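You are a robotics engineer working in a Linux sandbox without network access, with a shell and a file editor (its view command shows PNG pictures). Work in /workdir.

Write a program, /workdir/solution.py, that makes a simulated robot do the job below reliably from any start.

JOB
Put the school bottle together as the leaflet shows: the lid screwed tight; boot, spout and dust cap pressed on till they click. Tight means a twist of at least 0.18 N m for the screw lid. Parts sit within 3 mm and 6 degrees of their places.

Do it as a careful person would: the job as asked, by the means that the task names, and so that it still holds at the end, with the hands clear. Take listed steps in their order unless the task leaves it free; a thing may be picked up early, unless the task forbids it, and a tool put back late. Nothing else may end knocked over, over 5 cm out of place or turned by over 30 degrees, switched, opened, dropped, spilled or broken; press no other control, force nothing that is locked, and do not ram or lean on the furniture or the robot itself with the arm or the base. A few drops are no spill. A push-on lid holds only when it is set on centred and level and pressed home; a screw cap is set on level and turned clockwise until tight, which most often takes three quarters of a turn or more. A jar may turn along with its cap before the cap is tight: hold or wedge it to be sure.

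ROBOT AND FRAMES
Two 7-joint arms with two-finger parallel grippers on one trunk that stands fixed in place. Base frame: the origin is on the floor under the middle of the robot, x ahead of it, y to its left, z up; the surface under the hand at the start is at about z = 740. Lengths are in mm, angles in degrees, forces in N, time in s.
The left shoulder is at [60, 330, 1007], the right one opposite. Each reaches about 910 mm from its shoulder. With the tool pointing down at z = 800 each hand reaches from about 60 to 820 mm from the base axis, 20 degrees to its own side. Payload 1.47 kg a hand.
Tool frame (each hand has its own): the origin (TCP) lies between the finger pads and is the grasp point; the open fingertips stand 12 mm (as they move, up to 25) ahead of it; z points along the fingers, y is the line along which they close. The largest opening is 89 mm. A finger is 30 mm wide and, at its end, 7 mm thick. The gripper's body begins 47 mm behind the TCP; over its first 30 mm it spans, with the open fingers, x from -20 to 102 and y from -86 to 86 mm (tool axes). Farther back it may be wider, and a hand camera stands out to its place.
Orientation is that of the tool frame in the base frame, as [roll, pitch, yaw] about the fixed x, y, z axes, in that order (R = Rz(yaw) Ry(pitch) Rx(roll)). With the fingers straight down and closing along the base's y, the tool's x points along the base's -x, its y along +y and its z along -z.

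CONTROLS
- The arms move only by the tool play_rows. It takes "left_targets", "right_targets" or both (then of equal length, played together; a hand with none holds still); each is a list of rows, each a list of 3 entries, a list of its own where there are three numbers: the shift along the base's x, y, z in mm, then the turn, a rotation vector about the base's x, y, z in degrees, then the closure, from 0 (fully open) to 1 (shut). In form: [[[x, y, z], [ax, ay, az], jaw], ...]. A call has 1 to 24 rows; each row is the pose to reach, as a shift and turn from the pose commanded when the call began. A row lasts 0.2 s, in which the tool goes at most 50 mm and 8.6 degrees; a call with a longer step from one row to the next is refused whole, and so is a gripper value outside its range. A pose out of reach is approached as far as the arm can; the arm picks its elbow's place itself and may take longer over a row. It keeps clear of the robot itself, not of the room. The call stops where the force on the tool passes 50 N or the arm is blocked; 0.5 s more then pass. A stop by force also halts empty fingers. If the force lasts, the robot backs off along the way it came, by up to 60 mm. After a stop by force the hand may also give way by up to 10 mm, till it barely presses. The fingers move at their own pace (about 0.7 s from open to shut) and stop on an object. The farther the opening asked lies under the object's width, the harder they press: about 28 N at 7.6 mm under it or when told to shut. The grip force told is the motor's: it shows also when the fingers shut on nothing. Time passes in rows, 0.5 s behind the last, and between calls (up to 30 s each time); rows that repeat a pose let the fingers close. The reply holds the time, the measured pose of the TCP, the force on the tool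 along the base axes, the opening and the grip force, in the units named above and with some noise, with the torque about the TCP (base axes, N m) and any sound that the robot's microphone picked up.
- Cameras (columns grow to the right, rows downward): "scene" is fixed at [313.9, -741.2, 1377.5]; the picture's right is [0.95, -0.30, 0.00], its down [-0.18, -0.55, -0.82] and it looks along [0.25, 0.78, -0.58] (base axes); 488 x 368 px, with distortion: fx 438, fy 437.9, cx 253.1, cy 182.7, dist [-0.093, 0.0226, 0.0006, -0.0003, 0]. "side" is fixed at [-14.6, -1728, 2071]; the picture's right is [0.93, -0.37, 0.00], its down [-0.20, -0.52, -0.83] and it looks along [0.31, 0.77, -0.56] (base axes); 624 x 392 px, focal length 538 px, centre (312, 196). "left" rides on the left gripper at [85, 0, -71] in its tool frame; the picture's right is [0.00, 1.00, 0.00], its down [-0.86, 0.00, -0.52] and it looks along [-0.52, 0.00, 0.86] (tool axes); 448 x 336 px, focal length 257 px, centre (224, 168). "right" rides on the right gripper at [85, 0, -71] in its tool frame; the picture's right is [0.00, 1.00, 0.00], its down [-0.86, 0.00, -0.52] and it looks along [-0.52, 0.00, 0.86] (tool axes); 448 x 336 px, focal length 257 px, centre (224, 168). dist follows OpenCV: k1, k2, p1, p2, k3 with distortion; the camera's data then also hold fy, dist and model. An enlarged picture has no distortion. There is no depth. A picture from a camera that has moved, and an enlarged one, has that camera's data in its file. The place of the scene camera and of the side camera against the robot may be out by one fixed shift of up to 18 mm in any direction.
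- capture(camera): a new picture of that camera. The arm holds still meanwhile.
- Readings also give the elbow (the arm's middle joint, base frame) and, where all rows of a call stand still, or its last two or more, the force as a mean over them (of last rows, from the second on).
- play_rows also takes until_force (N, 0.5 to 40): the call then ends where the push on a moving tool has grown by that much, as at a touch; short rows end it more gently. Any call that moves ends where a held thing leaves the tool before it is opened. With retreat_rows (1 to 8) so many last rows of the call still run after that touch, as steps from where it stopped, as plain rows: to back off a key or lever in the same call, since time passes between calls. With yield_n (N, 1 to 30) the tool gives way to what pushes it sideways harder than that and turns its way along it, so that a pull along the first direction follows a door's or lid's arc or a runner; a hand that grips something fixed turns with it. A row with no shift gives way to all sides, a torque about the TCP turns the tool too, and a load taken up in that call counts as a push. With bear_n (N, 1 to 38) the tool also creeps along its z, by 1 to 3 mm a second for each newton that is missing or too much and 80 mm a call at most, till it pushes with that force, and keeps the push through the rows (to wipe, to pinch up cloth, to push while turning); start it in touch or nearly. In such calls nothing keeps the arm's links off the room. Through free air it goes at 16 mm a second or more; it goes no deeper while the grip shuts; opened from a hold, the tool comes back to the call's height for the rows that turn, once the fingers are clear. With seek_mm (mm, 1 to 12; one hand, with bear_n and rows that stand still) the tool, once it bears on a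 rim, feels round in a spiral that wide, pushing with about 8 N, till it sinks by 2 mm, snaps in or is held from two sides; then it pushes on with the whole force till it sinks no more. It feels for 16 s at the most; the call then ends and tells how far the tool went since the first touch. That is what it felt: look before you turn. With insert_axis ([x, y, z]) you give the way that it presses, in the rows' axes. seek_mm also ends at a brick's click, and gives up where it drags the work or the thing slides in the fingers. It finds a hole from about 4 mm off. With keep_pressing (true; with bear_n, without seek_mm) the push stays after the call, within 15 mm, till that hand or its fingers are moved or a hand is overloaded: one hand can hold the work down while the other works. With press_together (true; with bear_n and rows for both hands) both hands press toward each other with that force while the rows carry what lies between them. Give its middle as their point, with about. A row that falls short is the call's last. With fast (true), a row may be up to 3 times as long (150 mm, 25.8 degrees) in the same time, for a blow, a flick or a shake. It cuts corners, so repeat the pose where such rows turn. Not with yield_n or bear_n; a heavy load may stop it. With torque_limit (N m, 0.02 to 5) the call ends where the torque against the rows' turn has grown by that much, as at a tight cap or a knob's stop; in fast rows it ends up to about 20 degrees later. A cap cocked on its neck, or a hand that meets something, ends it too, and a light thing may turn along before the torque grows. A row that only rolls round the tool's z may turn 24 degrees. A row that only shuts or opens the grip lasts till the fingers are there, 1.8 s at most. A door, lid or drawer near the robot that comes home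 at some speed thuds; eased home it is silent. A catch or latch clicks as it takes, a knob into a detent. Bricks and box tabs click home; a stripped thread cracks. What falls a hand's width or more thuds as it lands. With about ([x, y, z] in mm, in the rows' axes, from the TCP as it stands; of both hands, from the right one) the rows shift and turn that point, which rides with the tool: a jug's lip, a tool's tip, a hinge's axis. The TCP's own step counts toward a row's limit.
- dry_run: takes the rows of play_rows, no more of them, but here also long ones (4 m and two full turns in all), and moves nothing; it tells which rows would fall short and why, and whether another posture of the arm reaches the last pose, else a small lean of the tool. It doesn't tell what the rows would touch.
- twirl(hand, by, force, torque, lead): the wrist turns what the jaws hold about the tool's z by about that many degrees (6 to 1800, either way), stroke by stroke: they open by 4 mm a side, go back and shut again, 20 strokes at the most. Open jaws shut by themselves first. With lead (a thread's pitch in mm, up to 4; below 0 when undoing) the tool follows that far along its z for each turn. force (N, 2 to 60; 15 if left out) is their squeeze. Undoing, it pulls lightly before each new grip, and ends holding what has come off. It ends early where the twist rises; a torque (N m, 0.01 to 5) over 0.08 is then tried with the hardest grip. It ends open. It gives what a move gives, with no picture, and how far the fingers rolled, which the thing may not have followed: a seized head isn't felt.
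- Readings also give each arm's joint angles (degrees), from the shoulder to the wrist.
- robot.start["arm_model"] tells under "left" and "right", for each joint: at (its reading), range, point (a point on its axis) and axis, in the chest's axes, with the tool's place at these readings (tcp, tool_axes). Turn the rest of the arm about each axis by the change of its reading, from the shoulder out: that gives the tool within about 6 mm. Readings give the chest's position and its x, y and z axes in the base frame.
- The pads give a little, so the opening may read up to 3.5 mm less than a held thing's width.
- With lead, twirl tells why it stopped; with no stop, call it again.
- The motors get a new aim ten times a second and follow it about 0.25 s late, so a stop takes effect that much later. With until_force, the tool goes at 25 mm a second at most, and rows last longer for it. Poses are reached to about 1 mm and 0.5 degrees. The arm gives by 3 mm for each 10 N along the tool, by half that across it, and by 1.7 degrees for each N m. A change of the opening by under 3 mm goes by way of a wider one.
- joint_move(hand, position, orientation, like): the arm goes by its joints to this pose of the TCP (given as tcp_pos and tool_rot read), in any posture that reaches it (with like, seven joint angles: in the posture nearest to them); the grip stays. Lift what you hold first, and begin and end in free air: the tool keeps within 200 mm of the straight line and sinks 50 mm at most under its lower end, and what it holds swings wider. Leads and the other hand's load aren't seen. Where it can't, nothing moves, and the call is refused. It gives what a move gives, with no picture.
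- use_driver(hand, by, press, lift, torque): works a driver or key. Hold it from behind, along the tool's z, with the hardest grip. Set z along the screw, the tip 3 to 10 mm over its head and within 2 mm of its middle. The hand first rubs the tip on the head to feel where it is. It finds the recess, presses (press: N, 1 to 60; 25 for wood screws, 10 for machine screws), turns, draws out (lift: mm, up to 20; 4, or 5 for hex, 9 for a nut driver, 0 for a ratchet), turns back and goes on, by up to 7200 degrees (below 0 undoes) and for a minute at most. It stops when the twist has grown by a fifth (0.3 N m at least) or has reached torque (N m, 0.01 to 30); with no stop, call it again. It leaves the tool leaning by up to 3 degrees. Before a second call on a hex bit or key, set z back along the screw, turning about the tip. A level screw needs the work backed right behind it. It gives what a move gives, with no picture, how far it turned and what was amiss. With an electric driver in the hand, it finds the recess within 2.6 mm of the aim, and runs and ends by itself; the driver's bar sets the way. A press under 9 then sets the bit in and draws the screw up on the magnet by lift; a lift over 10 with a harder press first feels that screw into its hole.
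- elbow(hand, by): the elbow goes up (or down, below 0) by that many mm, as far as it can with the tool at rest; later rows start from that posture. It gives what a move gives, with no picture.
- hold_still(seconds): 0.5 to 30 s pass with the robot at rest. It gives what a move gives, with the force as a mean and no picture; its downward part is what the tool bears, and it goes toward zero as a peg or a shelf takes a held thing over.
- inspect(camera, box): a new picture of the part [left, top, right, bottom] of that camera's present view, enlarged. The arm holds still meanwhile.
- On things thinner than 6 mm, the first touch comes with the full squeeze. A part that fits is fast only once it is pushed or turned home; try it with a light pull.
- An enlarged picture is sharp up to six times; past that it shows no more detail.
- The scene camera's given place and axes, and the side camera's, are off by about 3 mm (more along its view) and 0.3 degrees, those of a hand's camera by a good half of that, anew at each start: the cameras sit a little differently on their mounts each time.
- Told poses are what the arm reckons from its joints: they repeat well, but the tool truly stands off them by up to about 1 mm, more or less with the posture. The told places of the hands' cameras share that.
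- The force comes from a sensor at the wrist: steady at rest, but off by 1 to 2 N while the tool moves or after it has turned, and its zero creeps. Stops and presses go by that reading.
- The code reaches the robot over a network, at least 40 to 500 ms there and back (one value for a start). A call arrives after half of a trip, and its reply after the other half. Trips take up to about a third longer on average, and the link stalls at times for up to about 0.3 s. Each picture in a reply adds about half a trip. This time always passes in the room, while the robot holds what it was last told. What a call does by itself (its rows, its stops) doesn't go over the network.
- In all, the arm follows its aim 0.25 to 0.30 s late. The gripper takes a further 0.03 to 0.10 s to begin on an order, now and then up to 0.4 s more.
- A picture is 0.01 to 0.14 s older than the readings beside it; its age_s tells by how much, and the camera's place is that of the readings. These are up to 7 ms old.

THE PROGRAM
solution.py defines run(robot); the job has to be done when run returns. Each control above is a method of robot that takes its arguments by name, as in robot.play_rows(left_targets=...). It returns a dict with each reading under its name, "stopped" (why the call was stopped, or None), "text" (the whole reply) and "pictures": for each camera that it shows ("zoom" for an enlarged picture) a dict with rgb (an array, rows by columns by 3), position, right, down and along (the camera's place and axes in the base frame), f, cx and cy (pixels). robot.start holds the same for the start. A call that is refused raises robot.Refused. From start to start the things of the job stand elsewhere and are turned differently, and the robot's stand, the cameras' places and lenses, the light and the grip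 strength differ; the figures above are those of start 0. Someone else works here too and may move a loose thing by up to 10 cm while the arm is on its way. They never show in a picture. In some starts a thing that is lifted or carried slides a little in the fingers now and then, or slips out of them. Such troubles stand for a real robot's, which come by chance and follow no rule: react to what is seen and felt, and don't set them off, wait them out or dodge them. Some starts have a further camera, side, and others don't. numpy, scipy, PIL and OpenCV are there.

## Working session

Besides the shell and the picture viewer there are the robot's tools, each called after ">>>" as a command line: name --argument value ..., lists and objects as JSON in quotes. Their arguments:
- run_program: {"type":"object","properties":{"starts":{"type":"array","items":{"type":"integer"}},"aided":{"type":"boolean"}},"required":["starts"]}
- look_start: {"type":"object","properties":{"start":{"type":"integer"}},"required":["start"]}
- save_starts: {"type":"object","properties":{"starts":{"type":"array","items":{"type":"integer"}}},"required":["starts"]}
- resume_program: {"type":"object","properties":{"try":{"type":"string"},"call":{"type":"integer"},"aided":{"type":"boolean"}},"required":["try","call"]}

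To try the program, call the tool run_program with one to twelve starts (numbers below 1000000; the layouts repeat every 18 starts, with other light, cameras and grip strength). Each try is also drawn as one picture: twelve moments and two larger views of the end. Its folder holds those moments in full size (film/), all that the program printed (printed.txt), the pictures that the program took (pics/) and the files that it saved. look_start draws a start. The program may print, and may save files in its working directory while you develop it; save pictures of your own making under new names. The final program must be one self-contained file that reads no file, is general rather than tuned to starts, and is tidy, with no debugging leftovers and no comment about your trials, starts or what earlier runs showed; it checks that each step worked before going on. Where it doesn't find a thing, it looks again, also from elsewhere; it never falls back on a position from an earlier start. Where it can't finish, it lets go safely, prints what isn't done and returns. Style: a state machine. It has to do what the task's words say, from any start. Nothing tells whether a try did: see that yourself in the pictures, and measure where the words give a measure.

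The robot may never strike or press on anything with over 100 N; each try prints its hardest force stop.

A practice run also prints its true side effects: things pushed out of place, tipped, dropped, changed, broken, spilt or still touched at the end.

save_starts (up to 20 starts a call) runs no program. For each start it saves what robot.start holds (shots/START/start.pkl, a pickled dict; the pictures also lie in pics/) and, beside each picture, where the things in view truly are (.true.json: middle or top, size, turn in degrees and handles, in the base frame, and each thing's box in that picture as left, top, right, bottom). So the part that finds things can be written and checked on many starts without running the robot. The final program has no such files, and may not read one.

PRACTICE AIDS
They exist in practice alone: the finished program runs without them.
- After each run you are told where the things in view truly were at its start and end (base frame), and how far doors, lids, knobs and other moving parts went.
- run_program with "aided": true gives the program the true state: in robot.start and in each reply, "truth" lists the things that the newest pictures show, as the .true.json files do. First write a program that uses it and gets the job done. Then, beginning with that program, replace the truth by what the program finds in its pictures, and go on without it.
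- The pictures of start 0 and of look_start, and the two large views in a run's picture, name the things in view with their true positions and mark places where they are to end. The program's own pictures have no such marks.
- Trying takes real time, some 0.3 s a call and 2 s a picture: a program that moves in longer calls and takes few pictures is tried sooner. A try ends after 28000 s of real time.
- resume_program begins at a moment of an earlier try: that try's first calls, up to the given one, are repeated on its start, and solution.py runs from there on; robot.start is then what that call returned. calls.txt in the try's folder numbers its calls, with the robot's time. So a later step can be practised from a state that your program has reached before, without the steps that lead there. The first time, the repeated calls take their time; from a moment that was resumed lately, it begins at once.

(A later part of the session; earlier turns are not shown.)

```bash
cd /workdir; cat src/30_hand.py src/40_arm.py
```

```text
# ---------------------------------------------------------------- the hand and the arm's reach

IMPOSSIBLE = 1000.0  # the cost of a pose that will not do
FULL_OPENING = 88.8
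UPPER_ARM, FOREARM, FOREARM_KINK = 297.7, 351.2, 12.75
WRIST_OFFSET, WRIST_TO_TCP = 76.0, 247.0
CAMERA_PLACE = np.array([85.0, 0.0, -71.0])
CAMERA_AXES = np.array([[0.0, -0.8555, -0.5178], [1.0, 0.0, 0.0], [0.0, -0.5178, 0.8555]])
CAMERA_FOCAL, CAMERA_SIZE = 257.0, np.array([448, 336])


def fingertip(opening):
    """How far the fingertips stand ahead of the TCP; they swing on links as they close."""
    return 12.3 + 55 * (np.cos(np.arcsin(opening / 110 - 0.155)) - 0.76)


def hand_boxes(opening):
    """Boxes in the tool frame that hold the hand, the two fingertips first: box by axis by (low, high)."""
    half, tip = opening / 2, fingertip(opening)
    finger = [((-15, 15), (half, half + 8), (tip - 18, tip)),
              ((-16, 16), (half, half + 14), (tip - 42, tip - 18)),
              ((-16, 16), (half - 4, half + 26), (tip - 58, tip - 42)),
              ((-18, 18), (0, half + 43), (-90, tip - 58))]
    fingers = [box for x, y, z in finger for box in ((x, y, z), (x, (-y[1], -y[0]), z))]
    body = [((-25, 25), (-56, 56), (-90, -47)), ((-39, 39), (-56, 56), (-150, -90)),
            ((-63, -30), (-23, 23), (-137, -85)), ((-48, 48), (-48, 48), (-295, -150))]
    camera = [((68, 113), (-16, 16), (-103, -62)), ((30, 90), (-7, 7), (-150, -85))]
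    return np.array(fingers + body + camera, float)


def corners(boxes):
    return np.array([list(itertools.product(*box)) for box in boxes])


@dataclass(frozen=True)
class Tool:
    """A pose of a tool frame, or a whole array of them."""
    position: np.ndarray
    rotation: np.ndarray

    def __getitem__(self, index):
        return Tool(self.position[index], self.rotation[index])

    @property
    def x(self):
        return self.rotation[..., 0]

    @property
    def z(self):
        return self.rotation[..., 2]

    def shifted(self, shift):
        return Tool(self.position + shift, self.rotation)

    def outward(self, points):
        """Points of the tool frame in the base frame."""
        return points @ np.swapaxes(self.rotation, -1, -2) + self.position[..., None, :]

    def inward(self, points):
        return (points - self.position[..., None, :]) @ self.rotation

    def carried(self, pose):
        """A part's pose in the base frame, from its pose in the tool frame."""
        return pose.moved(self.rotation, self.position)

    def relative(self, pose):
        return pose.moved(self.rotation.T, -self.rotation.T @ self.position)

    def backed(self, distance):
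        return self.shifted(-distance * self.z)

    def holding(self, in_hand, pose):
        """The nearest pose of the tool that has a part, held as in_hand, at that pose."""
        rotation = turned(swing(self.rotation @ in_hand.axis, pose.axis)) @ self.rotation
        return Tool(pose.foot - rotation @ in_hand.foot, rotation)


def posture(shoulder, tool):
    """The arm with its elbow up: the reach it has to spare, the wrist's bend and the last joint's twist."""
    forearm = unit(tool.position - WRIST_TO_TCP * tool.z - shoulder)
    for _ in range(6):
        offset = unit(rejected(forearm, tool.z))
        wrist = tool.position - WRIST_TO_TCP * tool.z - WRIST_OFFSET * offset - shoulder
        far = length(wrist)
        at_wrist = np.arccos(np.clip((FOREARM ** 2 + far ** 2 - UPPER_ARM ** 2) / (2 * FOREARM * far), -1, 1))
        slope = np.arcsin(wrist[..., 2] / far) - at_wrist - np.radians(FOREARM_KINK)
        forearm = bearing(heading(wrist)) * np.cos(slope)[..., None] + UP * np.sin(slope)[..., None]
    twist = np.degrees(np.arctan2(dot(np.cross(tool.x, offset), tool.z), dot(tool.x, offset)))
    return UPPER_ARM + FOREARM - far, angle_between(forearm, tool.z), twist


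def shortfall(value, easy, least):
    """A cost: nothing from easy upward, 4 at the least that will do, and prohibitive below that."""
    return 4 * (np.maximum(easy - value, 0) / (easy - least)) ** 2 + IMPOSSIBLE * (value < least)


def strain(shoulder, tool):
    spare, bend, twist = posture(shoulder, tool)
    wrist = tool.position - WRIST_TO_TCP * tool.z
    off_trunk = np.maximum(wrist[..., 0], np.sign(shoulder[1]) * wrist[..., 1] + 50)
    return (shortfall(spare, 40, 8) + shortfall(bend, 45, 22) + shortfall(-np.abs(twist), -135, -166)
            + shortfall(off_trunk, 300, 210))


def path_between(start, end, extra_turns=0, stride=40.0):
    """Poses at even steps: the tool's z swings the short way while the tool rolls about it."""
    sway = swing(start.z, end.z)
    roll = rotvec_of((turned(sway) @ start.rotation).T @ end.rotation)[2] + 360 * extra_turns
    count = int(max(length(end.position - start.position) / stride, np.hypot(length(sway), roll) / 8)) + 1
    share = np.arange(1, count + 1)[:, None] / count
    return Tool(start.position + share * (end.position - start.position),
                turned(share * sway) @ start.rotation @ turned(share * roll * UP))


# ---------------------------------------------------------------- driving the arms

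MOST_ROWS = 21  # in a call; with more, a row's turn could pass half a circle


class Setback(Exception):
    """Something did not go as planned."""


class NoRoom(Setback):
    """No hand can get where it is needed."""


class Link:
    """Makes the calls to the robot and keeps its newest readings, and whether a click was heard."""

    def __init__(self, robot):
        self.robot = robot
        self.readings = dict(robot.start)
        self.clicked = False

    def call(self, control, **arguments):
        try:
            reply = getattr(self.robot, control)(**arguments)
        except self.robot.Refused as refusal:
            raise Setback(f"{control} was refused: {refusal}") from refusal
        self.readings.update(reply)
        self.clicked |= bool(re.search("^heard.*(snap|click)", reply["text"], re.MULTILINE))
        return reply


class Arm:
    def __init__(self, link, side):
        self.link, self.side = link, side
        self.sign = 1 if side == "left" else -1
        start = link.readings
        self.shoulder = start["chest position"] + np.dot(start["arm_model"][side]["point"][0], start["chest axes"])
        self.aim = self.tool  # the pose last commanded; under load the tool stands off it
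        self.closure = float(np.clip(1 - self.opening / FULL_OPENING, 0, 1))
        self.mount, self.tint, self.calibrated = np.zeros(6), None, False
        self.held, self.in_hand = None, None  # the part in the fingers, and its pose in the tool frame
        self.held_width = 0.0

    def reading(self, name):
        return np.array(self.link.readings[f"{self.side}_{name}"], float)

    @property
    def tool(self):
        return Tool(self.reading("tcp_pos"),
                    Rotation.from_euler("xyz", self.reading("tool_rot"), degrees=True).as_matrix())

    @property
    def opening(self):
        return float(self.reading("width"))

    @property
    def twist(self):
        return self.sign * self.reading("joint angles")[6]

    @property
    def wound_up(self):
        return abs(self.reading("joint angles")[2]) > 70

    @property
    def droop(self):
        """How far a load that sticks out sideways may turn between the pads, about the tool's y."""
        return 40.0 * round(self.in_hand.axis[0])

    @property
    def boxes(self):
        """Boxes in the tool frame that hold the hand and its load."""
        boxes = hand_boxes(self.opening)
        if self.held:
            drooping = self.in_hand.moved(turned([0, self.droop, 0]), 0)
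            points = np.vstack([surface(self.held, pose) for pose in (self.in_hand, drooping)])
            boxes = np.vstack([boxes, [np.column_stack([points.min(axis=0), points.max(axis=0)])]])
        return boxes

    @property
    def push(self):
        return self.reading("contact_force")[2]

    @property
    def has_load(self):
        return self.held is not None and self.opening > 3

    @property
    def slipped(self):
        """Whether the part has left the fingers, or they have caught it again where it is narrower."""
        return self.held is not None and abs(self.opening - self.held_width) > 3

    def grips(self, width):
        return -4 < self.opening - width < 2.5 and self.reading("grip_force") > 5

    def play(self, path, **options):
        rows = [[(position - self.aim.position).tolist(), rotvec_of(rotation @ self.aim.rotation.T).tolist(),
                 self.closure] for position, rotation in zip(path.position, path.rotation)]
        reply = self.link.call("play_rows", **{f"{self.side}_targets": rows}, **options)
        fell_short = bool(reply["stopped"]) or "out of reach" in reply["text"]
        self.aim = self.tool if fell_short else path[-1]
        if reply["stopped"]:
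            raise Setback(reply["stopped"].split(";")[0])
        if self.slipped:
            raise Setback(f"the {self.held.name} has slipped")
        return not fell_short

    def route(self, start, goal, stride=40.0):
        """The straight path that rolls the tool the way round which the last joint allows."""
        def worst_twist(path):
            return np.abs(np.unwrap(np.r_[self.twist, posture(self.shoulder, path)[2]], period=360)[1:]).max()

        return min((path_between(start, goal, turns, stride) for turns in (0, -1, 1)), key=worst_twist)

    def move(self, goal, stride=40.0, **options):
        for _ in range(6):
            path = self.route(self.aim, goal, stride)
            if self.play(path[:MOST_ROWS], **options) and len(path.position) <= MOST_ROWS:
                return
        raise Setback(f"the {self.side} hand does not reach where it should")

    def follow(self, waypoints):
        legs = [path_between(start, end) for start, end in zip([self.aim] + waypoints, waypoints)]
        path = Tool(np.vstack([leg.position for leg in legs]), np.vstack([leg.rotation for leg in legs]))
        for first in range(0, len(path.position), MOST_ROWS):
            rows = path[first:first + MOST_ROWS]
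            if not self.play(rows):
                self.move(rows[-1])
        self.raise_elbow()

    def raise_elbow(self):
        """The elbow drifts sideways as the tool turns, while all plans reckon with it on top."""
        if abs(wrap(posture(self.shoulder, self.tool)[2] - self.twist)) > 14:
            self.link.call("elbow", hand=self.side, by=300)
            self.aim = self.tool

    def unwind(self):
        """Turns the shoulder's joints back to their middle; the hand must be in free air."""
        angles = self.reading("joint angles")
        like = [-self.sign * heading(self.tool.position - self.shoulder), 0, 0, angles[3], 0, angles[5], angles[6]]
        self.link.call("joint_move", hand=self.side, position=self.reading("tcp_pos").tolist(),
                       orientation=self.reading("tool_rot").tolist(), like=np.array(like).tolist())
        self.aim = self.tool

    def nudge(self, goal, lowering=None):
        """Takes out a good half of what the tool is off its goal; with lowering, it goes down by that instead."""
        shift = 0.55 * (goal.position - self.tool.position)
        if lowering is not None:
            shift[2] = -lowering
        turn = turned(0.55 * rotvec_of(goal.rotation @ self.tool.rotation.T))
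        self.move(Tool(self.aim.position + shift, turn @ self.aim.rotation))

    def settle(self, goal):
        for _ in range(4):
            off = length(goal.position - self.tool.position)
            if off > 3.2:
                raise Setback(f"something keeps the {self.side} hand off its aim")
            if off < 0.75:
                return
            self.nudge(goal)

    def eased(self, tool):
        """The pose itself, or leaning outward just enough to come within reach."""
        outward = bearing(heading(tool.position - self.shoulder))
        for lean in range(0, 37, 4):
            leaning = Tool(tool.position, turned(lean * np.cross(outward, UP)) @ tool.rotation)
            if posture(self.shoulder, leaning)[0] > 18:
                break
        return leaning

    def travel(self, goal, ceiling):
        """Up, across with hand and load above the ceiling, and down."""
        start = self.aim = self.tool
        points = corners(self.boxes).reshape(-1, 3)
        rotations = np.vstack([self.route(start, goal).rotation, [start.rotation]])
        level = ceiling + 20 - np.min(rotations[:, 2] @ points.T)
        for end in (start, goal):
            if end.position[2] < level - 6:
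                self.move(self.eased(Tool(at_height(end.position, level), end.rotation)))
        self.move(goal)
        self.raise_elbow()

    def open(self, opening):
        self.closure = float(np.clip(1 - opening / FULL_OPENING, 0, 1))
        self.move(self.aim)

    def twirl(self, **options):
        """True if the turning was stopped early."""
        reply = self.link.call("twirl", hand=self.side, **options)
        self.aim = self.tool
        return bool(reply["stopped"])

    def release(self, opening, distance):
        """Takes the load off, opens and backs away."""
        self.held = self.in_hand = None
        self.move(self.tool)
        self.open(opening)
        self.move(self.aim.backed(distance), stride=15)

    def look(self, point=None, span=None, at_load=False):
        """A picture of the hand's camera, enlarged on a ball if one is given."""
        if point is None:
            picture = self.link.call("capture", camera=self.side)["pictures"][self.side]
        else:
            local = (self.tool.inward(point)[0] - CAMERA_PLACE) @ CAMERA_AXES
            depth = max(local[2], 30)
            half = CAMERA_SIZE / 2 * np.clip(2 * CAMERA_FOCAL * span / depth / CAMERA_SIZE[1], 0.2, 1)
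            middle = np.clip(CAMERA_SIZE / 2 + CAMERA_FOCAL * local[:2] / depth, half, CAMERA_SIZE - half)
            box = np.round(np.r_[middle - half, middle + half]).astype(int).tolist()
            picture = self.link.call("inspect", camera=self.side, box=box)["pictures"]["zoom"]
        view = View(picture, self.tint, self.mount)
        self.tint = view.tint
        if not at_load:
            screens = list(corners(hand_boxes(self.opening)[:6] + [-1.5, 1.5]))
            screens += clouds(self.held, self.in_hand) if self.held else []
            view.hidden = view.hull_mask(self.tool.outward(screen) for screen in screens)
        return view

    def look_at(self, shape, pose, margin=10, **options):
        return self.look(pose.point(shape.middle), (LOOP_REACH if shape is RING else shape.span) + margin, **options)
```

```bash
cd /workdir; cat src/50_scene.py src/60_plan.py
```

```text
# ---------------------------------------------------------------- what stands where

LOOP_REACH = 55.0
STANDOFF = 70.0  # the hand lines up this far from a grip and goes straight in from there
MAP = np.moveaxis(np.mgrid[260:900:5, -460:465:5, TABLE_Z:TABLE_Z + 1], 0, -1)[:, :, 0]


def clouds(shape, pose):
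    """Points on each convex piece of a part."""
    found = []
    for piece in shape.pieces + shape.bare:
        radii, heights = np.transpose(piece)
        levels = np.linspace(heights[0], heights[-1], int(np.ptp(heights) / 10) + 2)
        rings = zip(np.interp(levels, heights, radii), levels)
        found.append(circles(rings, pose, int(radii.max()) + 2).reshape(-1, 3))
    if pose.loop is not None:
        grid = np.mgrid[27:LOOP_REACH + 1:7, -14:15:7, 0:9:8].reshape(3, -1).T
        found.append(pose.foot + grid @ [pose.loop, np.cross(pose.axis, pose.loop), pose.axis])
    return found


def surface(shape, pose):
    return np.vstack(clouds(shape, pose))


def on_peg(pose):
    return pose is not None and abs(pose.foot[2] - TABLE_Z - ON_PEG) < 3


class Scene:
    def __init__(self):
        self.loose = {}  # the parts that lie about, with their poses
        self.fitted = {}  # the parts of the stack, from the boot up
        self.site = None  # where the stack's axis meets the table
        self.stand = np.zeros((0, 3))
        self.seen_as_table = np.zeros(MAP.shape[:2], bool)
        self.wall_foot, self.wall_normal = np.array([900.0, 0, TABLE_Z]), np.array([-1.0, 0, 0])

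    def note_table(self, view):
        """Maps the bare table; where it ends at the back, the leaflet leans away from the robot."""
        pixels = view.project(MAP)
        red, blue, light = (sample(view.logs[..., k], pixels) - view.tint[k] for k in range(3))
        bare = (np.hypot(red, blue) < 0.09) & (light > -0.7) & view.shows(pixels)
        self.seen_as_table |= ndimage.binary_opening(bare, np.ones((4, 4)))
        middle = np.abs(MAP[0, :, 1]) <= 130
        ys, ends = MAP[0, middle, 1], np.max(MAP[:, middle, 0] * self.seen_as_table[:, middle], axis=0)
        usual = np.abs(ends - np.sort(ends)[len(ends) // 2]) < 30
        if usual.sum() > 20:
            slope, foot = np.polyfit(ys[usual], ends[usual], 1)
            self.wall_foot, self.wall_normal = np.array([foot, 0, TABLE_Z]), unit([-1, slope, 0.4])

    def table_margin(self, points):
        """How far the points lie inside the table's edge; below 0 they lie outside."""
        table = ndimage.binary_fill_holes(ndimage.binary_closing(np.pad(self.seen_as_table, 12), np.ones((9, 9))))
        depth = ndimage.distance_transform_edt(table) - ndimage.distance_transform_edt(~table)
        return 5 * sample(depth, ((np.atleast_2d(points) - MAP[0, 0]) / 5 + 12)[:, 1::-1])

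    def note_part(self, shape, pose):
        """The rings on their pegs also tell where the drying stand's plate and post are."""
        before, self.loose[shape] = self.loose.get(shape), pose
        if shape is SEAL and on_peg(before) and on_peg(pose):
            self.stand = self.stand + pose.foot - before.foot
        rings = [self.loose[ring].foot for ring in (RING, SEAL) if on_peg(self.loose.get(ring))]
        if len(rings) == 2 and abs(length(rings[1] - rings[0]) - 76) < 10:
            ahead, origin = bearing(heading(rings[1] - rings[0])), at_height(rings[1], TABLE_Z)
            plate = np.mgrid[-110:101:10, -35:36:10, 8:9].reshape(3, -1).T @ [ahead, np.cross(UP, ahead), UP]
            post = circles([(11, z) for z in range(10, 61, 10)], Pose(80 * ahead, UP), 10)
            peg = circles([(19, 28)], Pose(-76 * ahead, UP), 16)
            self.stand = origin + np.vstack([plate, post.reshape(-1, 3), peg[0]])

    def could_be_at(self, shape, spot, beyond_edge):
        on_stand = len(self.stand) and length(self.stand[:, :2] - spot[:2]).min() < 8
        in_front = dot(spot - self.wall_foot, self.wall_normal) > 0
        return in_front and self.table_margin(spot)[0] > -beyond_edge and not (shape is SPOUT and on_stand)

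    def move_site(self, point):
        shift = at_height(point, TABLE_Z) - self.site
        self.site = self.site + shift
        self.fitted = {shape: pose.shifted(shift) for shape, pose in self.fitted.items()}

    def seated(self, height, loop=None):
        return Pose(self.site + height * UP, UP, loop)

    @property
    def stack_top(self):
        return max([TABLE_Z] + [pose.foot[2] + shape.height for shape, pose in self.fitted.items()])

    def obstacles(self, *but):
        parts = {**self.loose, **self.fitted}
        return np.vstack([self.stand] + [surface(shape, pose) for shape, pose in parts.items() if shape not in but])

    @property
    def ceiling(self):
        return np.max(self.obstacles()[:, 2], initial=TABLE_Z + 60)

    def low_route(self, arm, goal):
        """Waypoints that keep a load no higher than the things under it ask, so that it has not far to fall."""
        path, obstacles = self.bowed(arm, arm.route(arm.aim, goal, stride=25)), self.obstacles()
        floor = min(arm.aim.position[2], goal.position[2])
        levels = np.full(len(path.position), floor)
        for level in np.arange(floor, self.ceiling + 200, 8):
            tools = Tool(path.position * [1, 1, 0] + level * UP, path.rotation)
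            tight = self.clearance(tools, arm.boxes, obstacles) < 16
            if not tight.any():
                break
            levels[tight] = level + 8
        levels = ndimage.maximum_filter1d(np.r_[floor, levels], 3)
        return [arm.eased(Tool(at_height(tool.position, level), tool.rotation))
                for tool, level in zip([arm.aim, *path], levels)] + [goal]

    def bowed(self, arm, path):
        """The path, bent sideways so that the load passes over bare table as much as it can."""
        share = np.linspace(0, 1, len(path.position) + 1)[1:]
        bow = np.outer(np.sin(np.pi * share), np.cross(UP, path.position[-1] - arm.aim.position))
        things = KDTree(self.obstacles()[:, :2])

        def risk(tools):
            spots = tools.outward(arm.in_hand.point([arm.held.middle]))[:, 0]
            over_things = things.query(spots[:, :2])[0] < arm.held.radius + 5
            risks = 1 + 6 * over_things + 6 * (self.table_margin(spots) < 45) + strain(arm.shoulder, tools) / 20
            return np.sum(risks * length(np.diff(tools.position, axis=0, prepend=[arm.aim.position])[:, :2]))

        return min((path.shifted(depth * bow) for depth in np.linspace(-0.6, 0.6, 13)), key=risk)

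    def clearance(self, tools, boxes, obstacles):
        """The least gap between the boxes and the obstacles, the table or the leaflet, for an array of poses."""
        points = tools.outward(corners(boxes).reshape(-1, 3))
        over_table = points[..., 2] - TABLE_Z
        over_table[:, :16] = 30 * (over_table[:, :16] + 1)  # the fingertips may come right down to it
        gap = np.minimum(over_table, dot(points - self.wall_foot, self.wall_normal)).min(axis=1)
        local = tools.inward(obstacles).astype(np.float32)
        for low, high in np.swapaxes(boxes, 1, 2).astype(np.float32):
            outside = np.maximum(np.maximum(low - local, local - high), 0)
            gap = np.minimum(gap, np.sqrt(np.einsum("npk,npk->np", outside, outside).min(axis=1, initial=1e6)))
        return gap


# ---------------------------------------------------------------- choosing poses

@dataclass(frozen=True)
class Choice:
    cost: float
    arm: Arm
    tool: Tool


def best_of(choices, what):
    best = min(choices, key=lambda choice: choice.cost)
    if best.cost >= IMPOSSIBLE:
        raise NoRoom(f"no hand finds room or reach {what}")
    return best


def total_cost(choices):
    return sum(choice.cost for choice in choices)


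def cheapest(scene, arm, tools, costs, opening, obstacles, standoff=0.0, twist=None):
    """Of some poses, the one that best joins its own cost, an easy posture and room on the way in."""
    wanted = arm.twist if twist is None else twist
    costs = costs + strain(arm.shoulder, tools) + 0.2 * strain(arm.shoulder, tools.backed(standoff))
    costs = costs + np.abs(posture(arm.shoulder, tools)[2] - wanted) * (0.002 if twist is None else 0.1)
    order, best = np.argsort(costs), Choice(IMPOSSIBLE, arm, tools[0])
    for batch in np.array_split(order, len(order) // 12 + 1):
        if costs[batch[0]] >= best.cost:
            break
        gap = np.min([scene.clearance(tools[batch].backed(back), hand_boxes(opening), obstacles)
                      for back in np.arange(0, standoff + 1, 35)], axis=0)
        total = costs[batch] + 2 * shortfall(gap, 28, 3)
        if total.min() < best.cost:
            best = Choice(total.min(), arm, tools[batch[np.argmin(total)]])
    return best


YAWS = turned(np.outer(np.arange(0, 360, 10), UP))
NEW_GRIP_COST = 40.0  # of putting a part down and taking it anew


def grips_around(pose, width, low, pitch):
    """Tool poses all round a part's axis, with the fingers closing across it and reaching down to a height on it."""
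    spokes = circles([(1, 0)], Pose(np.zeros(3), pose.axis), 36)[0]
    sin, cos = np.sin(np.radians(pitch)), np.cos(np.radians(pitch))
    x, z = cos * spokes - sin * pose.axis, -cos * pose.axis - sin * spokes
    between_pads = pose.point(low + 10 * max(cos, 0) + 15 * abs(sin))
    return Tool(between_pads - (fingertip(width) - 10) * z, np.stack([x, np.cross(z, x), z], axis=-1))


def kept_off_table(tools, opening, most):
    """The poses, raised by up to that much where the fingertips would reach below the table."""
    tips = tools.outward(corners(hand_boxes(opening)[:2]).reshape(-1, 3))
    return tools.shifted(np.outer(np.clip(TABLE_Z - tips[..., 2].min(axis=1), 0, most), UP))


def placings(shape, in_hand, pose):
    """Tool poses that have the held part at a pose, turned all round the vertical through its middle."""
    tool, middle = Tool(np.zeros(3), TOOL_DOWN).holding(in_hand, pose), pose.point(shape.middle)
    return Tool(middle + YAWS @ (tool.position - middle), YAWS @ tool.rotation)


def choose_placing(scene, arm, step, in_hand, start):
    """How to hold the part on its seat; the camera had best be on the side away from where it starts."""
    tools = placings(step.part, in_hand, scene.seated(step.seat))
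    costs = strain(arm.shoulder, tools.shifted(UP * (scene.stack_top + 20 - TABLE_Z - step.seat)))
    costs = costs + 0.5 * (1 - tools.x @ unit(rejected(scene.site - start, UP)))
    costs = costs + 2 * (1 + arm.sign * tools.z[:, 1]) * length(tools.z[:, :2])  # a level hand comes from its own side
    if in_hand.loop is not None:
        costs = costs + np.abs(tools.rotation @ in_hand.loop)[:, 1]  # and must not meet the loop there
    return cheapest(scene, arm, tools, costs, step.opening, scene.obstacles(step.part, *scene.fitted))


def choose_resting(scene, arm, spot):
    """How to put the held part down on a spot: upright if the hand can, else on its side."""
    part, choices = arm.held, []
    for (tilt, _), sign in itertools.product(part.rests, (-1, 1)):
        tools = placings(part, arm.in_hand, part.resting(spot, turned([0, sign * tilt, 0]) @ UP))
        tools = kept_off_table(tools, arm.opening, 10)
        choices.append(cheapest(scene, arm, tools, tilt / 3, STEP_OF[part].opening, scene.obstacles(), STANDOFF))
    return best_of(choices, f"to put the {part.name} down")


def choose_grip(scene, arms, step):
    """The hand and grip that do best at picking the part up and at setting it on; the first hand is preferred."""
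    pose, choices = scene.loose[step.part], [Choice(IMPOSSIBLE, None, None)]
    obstacles = scene.obstacles(step.part)
    if pose.loop is not None:
        obstacles = np.vstack([obstacles, clouds(step.part, pose)[-1]])
    shallower = min(0.4 * (step.part.height - step.grip_low), 5)
    for higher, pitch, arm in itertools.product((0, shallower), step.pitches, arms):
        cost = 8 * np.log1p(((pitch - step.pitches[0]) / (40 if step.part is STRAW else 20)) ** 2)
        cost += 0.7 * arms.index(arm) + 25 * (higher > 0)
        if cost < min(choice.cost for choice in choices):
            tools = kept_off_table(grips_around(pose, step.width, step.grip_low + higher, pitch), step.width, 4)
            costs = cost + 8 * tools.rotation[:, 2, 1] ** 2  # the fingers had best close along a level line
            grip = cheapest(scene, arm, tools, costs, step.opening, obstacles, STANDOFF)
            placing = choose_placing(scene, arm, step, grip.tool.relative(pose), pose.foot)
            choices.append(replace(grip, cost=grip.cost + min(placing.cost, NEW_GRIP_COST)))
    return best_of(choices, f"for the {step.part.name}")


def side_grips(scene):
    """Grips on the standing bottle, with the camera below, that leave its top free."""
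    return [grips_around(scene.fitted[BOTTLE], STEP_OF[BOTTLE].width, low, pitch)
            for pitch, low in ((65, 60), (65, 68), (70, 72))]


def off_own_side(arm, tools):
    return angle_between(rejected(tools.z, UP), bearing(-70 * arm.sign))


def choose_turning(scene, arm):
    step = STEP_OF[LID]
    tools = grips_around(scene.fitted[LID], step.width, step.grip_low, 0)
    return cheapest(scene, arm, tools, 0.0, step.opening, scene.obstacles(*scene.fitted), twist=60)


def choose_hold(scene, arms):
    """The hand and grip that steady the bottle while the other hand turns the lid."""
    choices = []
    for (arm, other), tools in itertools.product(itertools.permutations(arms), side_grips(scene)):
        costs = shortfall(-off_own_side(arm, tools), -15, -62) + choose_turning(scene, other).cost
        choices.append(cheapest(scene, arm, tools, costs, FULL_OPENING, scene.obstacles(BOTTLE), 1.5 * STANDOFF))
    return best_of(choices, "to steady the bottle")


def choose_slide(scene, arms, shift):
    """The hand and grip that move the whole stack by a level shift."""
    others = scene.obstacles(*scene.fitted)
    passed = np.vstack([scene.obstacles(BOTTLE)] + [others - share * shift for share in (0.33, 0.67, 1)])
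    choices = []
    for arm, tools in itertools.product(arms, side_grips(scene)):
        costs = off_own_side(arm, tools) / 30 + strain(arm.shoulder, tools.shifted(shift))
        choices.append(cheapest(scene, arm, tools, costs, FULL_OPENING, passed, 1.5 * STANDOFF))
    return best_of(choices, "to move the bottle")


def reach_at(arm, spots):
    """What the arm has to spare with its tool upright over a whole stack on these spots."""
    return posture(arm.shoulder, Tool(spots + 260 * UP, TOOL_DOWN))[0]


def choose_vantage(scene, arm, point, distance, aside, twist=None):
    """A pose from which the camera has the point that far ahead of the TCP and aside toward itself, or farther."""
    outward = bearing(heading(point - arm.shoulder))
    leans, extras, yaws = np.mgrid[0:31:10, 0:151:30, :len(YAWS)].reshape(3, -1)
    rotations = turned(np.outer(leans, np.cross(outward, UP))) @ YAWS[yaws] @ TOOL_DOWN
    tools = Tool(point - aside * rotations[..., 0] - (distance + extras)[:, None] * rotations[..., 2], rotations)
    return cheapest(scene, arm, tools, (leans / 10) ** 2 + extras / 30, arm.opening, scene.obstacles(), twist=twist)


def choose_site(scene, arms, part):
    """Where to stand a part: well inside the table, in reach of both hands, and leaving them room at the others."""
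    spots = MAP[24:80:2, 56:130:2].reshape(-1, 3)
    costs = np.full(len(spots), 3.0)
    if part in scene.loose and scene.loose[part].tilt < 2:
        spots, costs = np.vstack([spots, at_height(scene.loose[part].foot, TABLE_Z)]), np.append(costs, 0)
    footprint = part.span if part is STRAW else 35
    margins = scene.table_margin(spots) - footprint
    costs += shortfall(margins, 85, 3) + 9 * IMPOSSIBLE * (margins < 0) + (spots[:, 1] / 200) ** 2
    costs += sum(shortfall(reach_at(arm, spots), 70, 12) for arm in arms)
    obstacles = KDTree(scene.obstacles(part, *(scene.fitted if part is BOOT else ()))[:, :2])
    gaps = obstacles.query(spots[:, :2])[0] - footprint
    costs += shortfall(gaps, 35, 5) + 9 * IMPOSSIBLE * (gaps < 0)
    for shape, pose in {**scene.loose, **dict(list(scene.fitted.items())[:1])}.items():
        if shape is not part:
            room = 150 if shape is STRAW else 130
            costs += shortfall(length(spots[:, :2] - pose.point(STEP_OF[shape].grip_low)[:2]), room, room - 42)
    if part in scene.fitted:  # the stack goes there just above the table, so the way has to be free
        gaps = obstacles.query(np.linspace(scene.site, spots, 16)[..., :2])[0]
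        costs += length(spots - scene.site) / 60 + 9 * IMPOSSIBLE * np.any(gaps < np.minimum(gaps[0], 42), axis=0)
    return spots[np.argmin(costs)]
```

```bash
cd /workdir; head -c 29000 src/70_job.py
```

```text
# ---------------------------------------------------------------- the job

class State(Enum):
    SURVEY = auto()
    CALIBRATE = auto()
    PLAN = auto()
    APPROACH = auto()
    GRASP = auto()
    CARRY = auto()
    SET_ON = auto()
    CHECK = auto()
    PRESS = auto()
    STEADY = auto()
    SCREW = auto()
    PUT_DOWN = auto()
    RECOVER = auto()
    FIND_STACK = auto()
    MAKE_ROOM = auto()
    GIVE_UP = auto()
    LET_GO = auto()
    FINISH = auto()
    END = auto()


WAY_OUT = {State.GIVE_UP: State.LET_GO, State.LET_GO: State.FINISH, State.FINISH: State.END}

# Where the hands look from: x, y, and the heading of the tool's x, which the camera looks away from.
STATIONS = (("left", 520, 230, 90), ("right", 520, -270, -90), ("right", 420, -140, -150), ("right", 600, -150, -40),
            ("right", 520, -230, 90), ("right", 480, -480, 90), ("left", 420, 110, 150), ("left", 600, 150, 40),
            ("left", 520, 190, -90), ("left", 480, 440, -90))
STATION_HEIGHT = 1100.0
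SNAG_PUSH = 7.0  # a part that needs more than this on the way to its place has jammed
MOST_JAMS = 3  # with one grip
MOST_ATTEMPTS = 24  # plans, recoveries and searches at one step


class Job:
    def __init__(self, robot):
        self.link = Link(robot)
        self.arms = {side: Arm(self.link, side) for side in ("left", "right")}
        self.arm = self.arms["left"]  # the arm at work
        self.holder = None  # the arm that steadies the bottle
        self.scene = Scene()
        self.grip = None  # where the tool takes the part
        self.placing = None  # where the tool is when the part sits
        self.pressed = False  # whether the part has been pushed with the fingertips
        self.lid_tight = False
        self.finished = 0  # steps that are done and checked
        self.attempts = [0] * len(STEPS)
        self.jams = 0

    def run(self):
        state = State.SURVEY
        while state is not State.END:
            if state in (State.PLAN, State.RECOVER, State.FIND_STACK):
                self.attempts[self.finished] += 1
                state = state if self.attempts[self.finished] <= MOST_ATTEMPTS else State.GIVE_UP
            try:
                state = getattr(self, state.name.lower())()
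            except Setback as setback:
                print(f"{state.name}: {setback}")
                cramped = isinstance(setback, NoRoom) and state in (State.PLAN, State.STEADY)
                state = WAY_OUT.get(state, State.MAKE_ROOM if cramped else State.RECOVER)
        missing = ", ".join(step.part.name for step in STEPS[self.finished:])
        print(f"Not done: {missing}." if missing else "The bottle is put together.")

    @property
    def step(self):
        return STEPS[self.finished]

    # ------------------------------------------------------------ finding the parts

    def survey(self):
        """Looks over the table from one place after another until all loose parts are found."""
        scene, part, missing = self.scene, self.step.part, [step.part for step in STEPS[self.finished:]]
        for number, (side, x, y, yaw) in enumerate(STATIONS):
            if number >= 2 and not missing:
                break
            arm = self.take_turn(self.arms[side])
            arm.open(FULL_OPENING)
            arm.travel(arm.eased(Tool(np.array([x, y, STATION_HEIGHT]), turned(yaw * UP) @ TOOL_DOWN)), scene.ceiling)
            view = arm.look()
            scene.note_table(view)
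            fits = {shape: self.spot(view, shape, shape.rests, 70 if number < 4 else 400) for shape in missing}
            if any(self.attempts) and fits.get(part) and fits[part].quality < SURE_FIT:
                fits[part] = self.examine(part, fits[part])
            for shape, fit in fits.items():
                if fit and fit.quality > GOOD_FIT:
                    scene.note_part(shape, fit.pose)
                    missing.remove(shape)
        for shape in missing:
            scene.loose.pop(shape, None)
        if part in missing:
            self.attempts[self.finished] += MOST_ATTEMPTS // 2
            raise Setback(f"the {part.name} is nowhere to be seen")
        return State.PLAN if all(arm.calibrated for arm in self.arms.values()) else State.CALIBRATE

    def spot(self, view, shape, rests, beyond_edge=70):
        """The best fit, in an enlarged picture, of a part that is somewhere in a wide view."""
        def allowed(spot):
            return length((spot - view.position)[:2]) < 520 and self.scene.could_be_at(shape, spot, beyond_edge)

        fits = []
        for poses in guesses(view, shape, rests, allowed)[:3]:
            enlarged = self.arm.look_at(shape, poses[0], margin=20)
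            fits.append(best_fit(refit([enlarged], shape, pose) for pose in poses))
            if fits[-1].quality > GOOD_FIT:
                return fits[-1]
        return best_fit(fits) if fits else None

    def examine(self, shape, doubtful):
        """Measures a part from two sides, however it lies."""
        point = doubtful.pose.point(shape.middle)
        tour = min(([choose_vantage(self.scene, arm, point, 60 + shape.span, 0, twist) for twist in (-60, 60)]
                    for arm in self.arms.values()), key=total_cost)
        if total_cost(tour) >= IMPOSSIBLE:
            return doubtful
        views = self.look_around(tour, shape, doubtful.pose, margin=30)
        on_ends = [shape.resting(point, turned([tilt, 0, 0]) @ UP, raised)
                   for tilt, raised in shape.rests if tilt % 180 == 0]
        resting = best_fit(refit(views, shape, pose) for pose in [doubtful.pose] + on_ends)
        askew = fit_askew(views, shape, point, 90 if shape.bore else 180)
        return resting if resting.quality > askew.quality - 0.12 else askew

    def look_around(self, tour, shape, pose, margin=10):
        arm, views = self.take_turn(tour[0].arm), []
        for choice in tour:
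            self.go(best_of([choice], f"to look at the {shape.name}").tool)
            views.append(arm.look_at(shape, pose, margin))
        return views

    def look_at(self, shape, pose, **options):
        view = self.arm.look_at(shape, pose, **options)
        if shape is RING:  # the bottle's neck may hide its far side
            view.hidden |= view.hull_mask(clouds(BOTTLE, self.scene.fitted[BOTTLE])[-1:])
        return view

    def measure(self, shape, expected, doubt=8.0, least=GOOD_FIT):
        fit = refit([self.arm.look_at(shape, expected)], shape, expected, doubt)
        if fit.quality < least:
            raise Setback(f"the {shape.name} is not seen where it was")
        return fit.pose

    def calibrate(self):
        for arm in (self.arm, self.other(self.arm)):
            if not arm.calibrated:
                self.take_turn(arm)
                arm.mount, arm.calibrated = self.measure_mount(), True
        return State.SURVEY

    def measure_mount(self):
        """How the camera sits on the hand, from views of one part from all sides."""
        arm, scene = self.arm, self.scene
        first = 115 if arm.twist > 0 else -115
        stances = ((170, 40, first), (80, 10, first), (80, 10, 0), (80, 10, -first), (215, -20, -first))
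        tours = [(shape, [choose_vantage(scene, arm, pose.point(shape.middle), *stance) for stance in stances])
                 for shape, pose in scene.loose.items() if shape in (BOOT, SEAL, LID, CAP) and pose.tilt < 2]
        tours.sort(key=lambda pair: total_cost(pair[1]))
        shape, tour = tours[self.attempts[0] // 2 % len(tours)]
        views = self.look_around(tour, shape, scene.loose[shape])

        def remount(values):
            for view in views:
                view.remount(values[6:])

        spreads = (8, 8, 0.3, 0.05, 0.05, 0.05) + (2, 2, 3, 0.2, 0.2, 0.3)
        fit = fit_outline(views, shape, loosened(scene.loose[shape], 0), spreads, prepare=remount)
        if fit.quality < GOOD_FIT:
            raise Setback(f"the views of the {shape.name} do not agree")
        return fit.values[6:]

    # ------------------------------------------------------------ picking a part up

    def plan(self):
        scene, part = self.scene, self.step.part
        if part in scene.fitted:
            return State.STEADY
        if part not in scene.loose or not all(arm.calibrated for arm in self.arms.values()):
            return State.SURVEY
        if part is BOOT:
            scene.site = choose_site(scene, self.arms.values(), BOOT)
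            if length(scene.site - scene.loose[BOOT].foot) < 3:
                scene.fitted[BOOT] = scene.loose.pop(BOOT)
                return self.advance()
        if all(reach_at(arm, scene.site) < 12 for arm in self.arms.values()):
            raise NoRoom("the stack stands too far away")
        choice = choose_grip(scene, [self.arm, self.other(self.arm)], self.step)
        self.take_turn(choice.arm)
        self.grip = choice.tool
        return State.APPROACH

    def approach(self):
        """Lines up over the part and measures it from there."""
        self.arm.open(self.step.opening)
        self.arm.travel(self.arm.eased(self.grip.backed(STANDOFF)), self.scene.ceiling)
        return State.GRASP if self.aim_grip(doubt=8) else State.PLAN

    def aim_grip(self, doubt, **options):
        """Moves the planned grip to where the part is now seen; false if that is too far for the plan to hold."""
        part, old = self.step.part, self.grip
        expected = self.scene.loose[part]
        view = self.look_at(part, expected, **options)
        fit = refit([view], part, expected, doubt)
        if fit.quality < SURE_FIT and part.lowest(expected) < TABLE_Z + 30:
            others = guesses(view, part, part.rests, lambda spot: length(spot - expected.point(part.middle)) < 40)
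            fit = best_fit([fit] + [refit([view], part, pose) for poses in others[:1] for pose in poses])
        if fit.quality < (0.45 if part is BOTTLE else GOOD_FIT):
            raise Setback(f"the {part.name} is not seen where it was")
        self.scene.note_part(part, fit.pose)
        self.grip = old.holding(old.relative(expected), fit.pose)
        return length(self.grip.position - old.position) < 8 and angle_between(expected.axis, fit.pose.axis) < 15

    def grasp(self):
        arm, step, scene, part = self.arm, self.step, self.scene, self.step.part
        near = self.grip.shifted(2.5 * (scene.loose[part].axis + UP))
        arm.move(near.backed(STANDOFF - 12))
        arm.move(near, stride=5, until_force=8)
        if not self.aim_grip(doubt=3, at_load=True):
            raise Setback(f"the {part.name} is not between the fingers")
        arm.move(self.grip)
        arm.settle(self.grip)
        arm.open(0)
        if not arm.grips(step.width):
            raise Setback(f"the fingers stopped at {arm.opening:.0f} mm, which is not the {part.name}'s width")
        seen = arm.tool.relative(scene.loose.pop(part))
        arm.held, arm.in_hand = part, replace(seen, foot=seen.foot * [1, 0, 1], axis=unit(seen.axis * [1, 0, 1]))
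        arm.held_width, self.jams, self.link.clicked = arm.opening, 0, False
        if self.pressed and self.holds_fast():
            self.link.clicked = True
            arm.release(step.opening, STANDOFF)
            return State.CHECK
        self.pressed = False
        arm.move(arm.aim.shifted(26 * UP), stride=6)
        return State.CARRY

    # ------------------------------------------------------------ fitting it

    def carry(self):
        """Brings the part beside the top of the stack, and measures the stack from there."""
        arm, step, scene = self.arm, self.step, self.scene
        choice = choose_placing(scene, arm, step, arm.in_hand, arm.tool.position)
        blocks_view = step.part is BOTTLE and arm.in_hand.axis[0] < -0.35
        if blocks_view or choice.cost >= NEW_GRIP_COST:
            return State.PUT_DOWN
        self.placing = choice.tool
        if step.onto:
            if angle_between(self.placing.z, -UP) < 25:
                aside = 66 if step.part is BOTTLE else 50
                beside = self.over_stack().shifted(-aside * unit(rejected(self.placing.x, UP)))
            else:
                beside = self.vantage(110 - min(step.part.span, 35), 45)
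            arm.follow(scene.low_route(arm, arm.eased(beside)))
            mark = SEEN_FROM_ABOVE.get(step.onto, step.onto)
            fit = refit([arm.look_at(mark, scene.fitted[step.onto])], mark, scene.fitted[step.onto])
            if fit.quality < GOOD_FIT:
                return State.FIND_STACK
            scene.move_site(fit.pose.point(mark.middle))
        return State.SET_ON

    def set_on(self):
        arm, step, scene = self.arm, self.step, self.scene
        arm.follow(scene.low_route(arm, self.over_stack()))
        self.measure_load()
        arm.move(self.over_stack(6), stride=4, until_force=8)
        arm.settle(self.over_stack(6))
        gap = self.lower(self.placing, step.push)
        if not self.link.clicked and gap > (4 if step.clicks else 9):
            raise Setback(f"the {step.part.name} stops {gap:.0f} mm above its place")
        arm.release(step.opening, STANDOFF)
        return State.CHECK

    def over_stack(self, gap=22):
        """The tool's pose that has the part's foot that far above the stack."""
        self.placing = self.placing.holding(self.arm.in_hand, self.scene.seated(self.step.seat))
        return self.placing.shifted(UP * (self.scene.stack_top + gap - TABLE_Z - self.step.seat))

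    def measure_load(self):
        """Follows a part that has slid or turned between the pads."""
        arm, part, tool = self.arm, self.step.part, self.arm.tool
        expected, pivot = tool.carried(arm.in_hand), self.step.grip_low + 5
        view = arm.look_at(part, expected, at_load=True)
        spreads = (4, 0.5, 4, 3 if part.height < 10 else 0.5, 4, 0.5)
        starts = [loosened(expected, pivot, tool.rotation)(np.array([0, 0, 0, 0, angle, 0]))
                  for angle in np.unique(np.linspace(0, arm.droop, 8))]
        fit = max((fit_outline([view], part, loosened(start, pivot, tool.rotation), spreads) for start in starts),
                  key=lambda fit: fit.quality - 0.02 * abs(fit.values[4]))
        slid = np.abs((fit.pose.point(pivot) - expected.point(pivot)) @ tool.rotation)
        swung = angle_between(fit.pose.axis, expected.axis) > (1.5 if part.height > 100 else 5)
        if fit.quality > 0.45 and (slid[0] > 1.2 or slid[2] > 1.8 or swung):
            arm.in_hand = tool.relative(fit.pose)

    def lower(self, goal, push, overshoot=8):
        """Goes down in small steps until the load is felt to sit or heard to click; tells how far above the goal."""
        arm = self.arm
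        start, unloaded = arm.tool.position[2], arm.push
        for _ in range(90):
            gap, felt = arm.tool.position[2] - goal.position[2], arm.push - unloaded
            limit = np.select([gap > 3.5 + push / 12, gap > -4], [SNAG_PUSH, push], min(push, SNAG_PUSH))
            if self.link.clicked or felt > limit:
                return gap
            if gap < -overshoot:
                break
            entering = arm.tool.position[2] > start - 14
            arm.nudge(goal, lowering=2.0 if entering else np.clip(gap - 14, 1.5, 15))
        raise Setback(f"nothing is felt under the {self.step.part.name}")

    def press(self):
        """Pushes with the fingertips on a part that stands in its place but has not clicked."""
        arm, scene, part = self.arm, self.scene, self.step.part
        opening = 30 if part is BOTTLE else 0
        tools = grips_around(Pose(scene.loose[part].foot, UP), opening, part.height, 0)
        touch = cheapest(scene, arm, tools, 0.0, opening, scene.obstacles(part, *scene.fitted)).tool
        self.go(touch.backed(40))
        arm.open(opening)
        arm.move(touch.backed(6), stride=10)
        self.pressed = True
        del scene.loose[part]
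        self.lower(touch, FIRM_PUSH)
        arm.move(arm.tool)
        arm.move(arm.aim.backed(40), stride=10)
        arm.open(self.step.opening)
        return State.CHECK

    def holds_fast(self):
        """A light pull on the gripped part: if it is fast, the one under it is seen to come along."""
        arm, under, gripped = self.arm, self.step.onto, self.arm.aim
        pose, rises = self.scene.fitted[under], []
        for lift in (6, 0):
            arm.move(gripped.shifted(lift * UP), stride=2)
            fit = fit_outline([arm.look_at(under, pose)], under, lambda values: pose.shifted(values * UP), [5])
            rises.append(fit.values[0])
        return rises[0] - rises[1] > 3

    def check(self):
        """Looks from two places whether the part sits where it belongs."""
        step, scene, part = self.step, self.scene, self.step.part
        shape = SEEN_FROM_ABOVE.get(part, part)
        expected = scene.seated(LID_TIGHT_SEAT if part is LID and self.lid_tight else step.seat)
        views = []
        for aside in (0, 70):
            self.go(self.vantage(max(expected.foot[2] + part.height - scene.stack_top, 0) + 55, aside))
            views.append(self.look_at(shape, expected, margin=14))
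        fit = fit_outline(views, shape, loosened(expected, shape.middle), (4, 4, 4, 4, 4, 0.01))
        if fit.quality < 0.7:
            fit = best_fit([fit, fit_askew(views, shape, expected.point(shape.middle + 8), 50)])
        off = fit.pose.point(shape.middle) - expected.point(shape.middle)
        if fit.quality < GOOD_FIT or length(off) > 35:
            return State.FIND_STACK
        lowest = LID_TIGHT_SEAT - step.seat if part is LID and not self.lid_tight else 0
        lined_up = length(off[:2]) < 8 and fit.pose.tilt < 5.5
        in_place = lined_up and lowest - 2.5 < off[2] < 2.5
        sits = self.link.clicked if step.clicks else in_place or self.lid_tight
        if not sits:
            print(f"CHECK: the {part.name} is loose, {off[2]:.1f} mm above its place, tilted by {fit.pose.tilt:.0f}")
            scene.note_part(part, fit.pose)
            return State.PRESS if step.clicks and lined_up and off[2] < 6 and not self.pressed else State.PLAN
        scene.move_site(fit.pose.point(shape.middle))
        scene.fitted[part] = scene.seated(expected.foot[2] - TABLE_Z, fit.pose.loop)
        return State.PLAN if part is LID and not (self.lid_tight and in_place) else self.advance()

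    def advance(self):
        self.finished += 1
        self.link.clicked = self.pressed = False
        return State.PLAN if self.finished < len(STEPS) else State.FINISH

    # ------------------------------------------------------------ screwing the lid

    def steady(self):
        """One hand takes the bottle from the side, so that it cannot turn along with the lid."""
        self.take_bottle(choose_hold(self.scene, self.arms.values()))
        self.arm = self.other(self.holder)
        return State.SCREW

    def take_bottle(self, choice):
        arm, expected = self.take_turn(choice.arm), self.scene.fitted[BOTTLE]
        self.park(arm)
        arm.open(FULL_OPENING)
        arm.travel(choice.tool.backed(1.5 * STANDOFF), self.scene.ceiling)
        if length(self.measure(BODY, expected, least=0.3).foot - expected.foot) > 8:
            raise Setback("the bottle is not seen where it was")
        self.holder = arm
        arm.move(choice.tool, stride=5, until_force=8)
        arm.settle(choice.tool)
        arm.open(0)
        if not arm.grips(STEP_OF[BOTTLE].width):
            raise Setback("the hand has not got the bottle")

    def screw(self):
        """Screws the lid tight; one that has come tight above its seat is undone for a new try."""
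        arm, scene, step = self.arm, self.scene, self.step
        grip = choose_turning(scene, arm).tool
        arm.open(step.opening)
        arm.travel(arm.eased(grip.backed(STANDOFF)), scene.ceiling + 40)
        pose = self.measure(LID, scene.fitted[LID])
        grip = grip.shifted(at_height(pose.foot - scene.site, 0))
        scene.move_site(pose.foot)
        arm.move(grip.backed(45))
        arm.move(grip, stride=5, until_force=8)
        arm.settle(grip)
        if self.lid_tight:
            self.lid_tight = False
            arm.twirl(by=-540, force=40, lead=-THREAD_PITCH)
        else:
            self.tighten()
        arm.release(step.opening, STANDOFF)
        self.let_bottle_go()
        del scene.fitted[LID]
        return State.CHECK

    def tighten(self):
        for _ in range(3):
            if self.arm.twirl(by=720, torque=TIGHTENING_TORQUE, lead=THREAD_PITCH):
                break
        torque = self.try_lid()
        if torque < PROOF_TORQUE:
            raise Setback(f"the lid bears only {torque:.2f} N m")
        print(f"The lid bears {torque:.2f} N m.")
        self.lid_tight = True

    def try_lid(self):
        """The twist that the lid bears when it is turned on by a few degrees."""
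        arm = self.arm
        unloaded, torque = arm.reading("ft_torque")[2], 0.0
        arm.open(0)
        for _ in range(8):
            if torque > PROOF_TORQUE or not arm.grips(STEP_OF[LID].width):
                break
            arm.move(Tool(arm.aim.position, turned(-0.7 * UP) @ arm.aim.rotation))
            torque = arm.reading("ft_torque")[2] - unloaded
        return torque

    def let_bottle_go(self):
        holder = self.holder
        self.park(self.other(holder))
        self.arm, self.holder = holder, None
        holder.release(FULL_OPENING, 1.5 * STANDOFF)

    # ------------------------------------------------------------ when something has gone wrong

    def recover(self):
        """Gets the hands clear, with the part if they still have it."""
        arm, scene, part = self.arm, self.scene, self.step.part
        arm.aim = arm.tool
        if arm.has_load and not self.link.clicked:
            return self.recover_load()
        self.free_hands()
        self.take_turn(self.arm)
        scene.fitted.pop(part, None)
        return State.CHECK if scene.fitted and part not in scene.loose else State.FIND_STACK

    def recover_load(self):
        arm, step = self.arm, self.step
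        self.jams += 1
        if arm.slipped:  # it may hang by its very top
            arm.in_hand = arm.in_hand.shifted((step.grip_low - step.part.height - 5) * arm.in_hand.axis)
            arm.held_width, self.jams = arm.opening, MOST_JAMS
        arm.follow(self.scene.low_route(arm, arm.aim)[:1])
        self.take_turn(arm)
        self.measure_load()
        return State.CARRY if self.jams < MOST_JAMS else State.PUT_DOWN

    def free_hands(self):
        arm = self.arm
        low = arm.tool.position[2] < self.scene.ceiling + 60
        arm.release(max(arm.opening, self.step.opening), STANDOFF if low and arm is not self.holder else 0)
        if self.holder:
            self.let_bottle_go()

    def find_stack(self):
        """Finds the stack again; the part in work may be on it, in the hand or lying about."""
        arm, scene, old = self.arm, self.scene, self.scene.site
        found = self.search_stack() if scene.fitted else old
        if found is None:
            return State.PUT_DOWN if arm.held else State.SURVEY
        scene.move_site(found)
        if arm.held:
            return State.CARRY
        return State.CHECK if self.step.part not in scene.loose and length(scene.site - old) > 5 else State.SURVEY

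    def search_stack(self):
        scene, step = self.scene, self.step
        parts = scene.fitted if self.arm.held else {**scene.fitted, step.part: scene.seated(step.seat)}
        for point in at_height(scene.site, scene.stack_top) + 50 * bearing(np.array([60, 180, 300])):
            self.go(choose_vantage(scene, self.arm, point, 160, -30).tool)
            view = self.arm.look()
            for part, pose in reversed(parts.items()):
                shape = SEEN_FROM_ASIDE.get(part, part)
                fit = self.spot(view, shape, ((0, shape.lowest(pose) - TABLE_Z),))
                if fit and fit.quality > GOOD_FIT:
                    return fit.pose.foot
        print("FIND_STACK: the parts that are put together are not seen standing")
        return None

    def put_down(self):
        """Lays the held part on a free spot, from where it can be taken anew."""
        arm, scene, step = self.arm, self.scene, self.step
        resting = choose_resting(scene, arm, choose_site(scene, self.arms.values(), step.part)).tool
        arm.follow(scene.low_route(arm, resting.shifted(20 * UP)))
        self.lower(resting, 1.5, overshoot=35)
        scene.note_part(step.part, resting.carried(arm.in_hand))
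        arm.release(step.opening, STANDOFF)
        return State.PLAN

    def make_room(self):
        """Takes the stack to a better place, as it stands in the way or out of reach."""
        scene, arms = self.scene, self.arms.values()
        if BOTTLE not in scene.fitted:
            scene.fitted, self.finished = {}, 0
            return State.SURVEY
        shift = choose_site(scene, arms, BOOT) - scene.site
        if length(shift) < 15:
            raise Setback("there is no better place for the bottle")
        self.take_bottle(choose_slide(scene, arms, shift))
        for leg in (4 * UP, shift, -4 * UP):
            self.holder.move(self.holder.aim.shifted(leg), stride=5, until_force=15)
        scene.move_site(scene.site + shift)
        self.let_bottle_go()
        return State.PLAN

    def give_up(self):
        self.arm.aim = self.arm.tool
        if self.arm.has_load:
            self.put_down()
        return State.LET_GO

    def let_go(self):
        """Frees the hands; a part for which no spot was found is first lowered onto what is under it."""
        arm = self.arm
        if arm.has_load:
            drop = arm.held.lowest(arm.tool.carried(arm.in_hand)) - TABLE_Z
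            with suppress(Setback):
                arm.move(arm.tool.shifted(-drop * UP), stride=5, until_force=4)
        self.free_hands()
        return State.FINISH

    def finish(self):
        for arm in (self.arm, self.other(self.arm)):
            self.park(arm)
        return State.END

    # ------------------------------------------------------------ getting about

    def other(self, arm):
        return self.arms["right" if arm.side == "left" else "left"]

    def park(self, arm):
        place = np.array([300.0, 470.0 * arm.sign, 1080.0])
        if length(arm.tool.position - place) > 60:
            yaw = heading(place - arm.shoulder) + np.clip(arm.twist, -100, 100)
            arm.travel(Tool(place, turned(yaw * UP) @ TOOL_DOWN), self.scene.ceiling)
        if arm.wound_up:
            arm.unwind()

    def take_turn(self, arm):
        """Only one arm is over the table at a time."""
        self.park(self.other(arm))
        if arm.wound_up:
            self.park(arm)
        self.arm = arm
        return arm

    def vantage(self, distance, aside):
        top = at_height(self.scene.site, self.scene.stack_top)
        return best_of([choose_vantage(self.scene, self.arm, top, distance, aside)], "to look at the stack").tool

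    def go(self, goal):
        """Moves the hand: straight where that is short and clear, else over the top."""
        arm = self.arm
        path = arm.route(arm.tool, goal, stride=15)
        if length(goal.position - arm.tool.position) < 170 \
                and self.scene.clearance(path, arm.boxes, self.scene.obstacles()).min() > 12:
            arm.move(goal)
            arm.raise_elbow()
        else:
            arm.travel(goal, self.scene.ceiling)


def run(robot):
    Job(robot).run()
```

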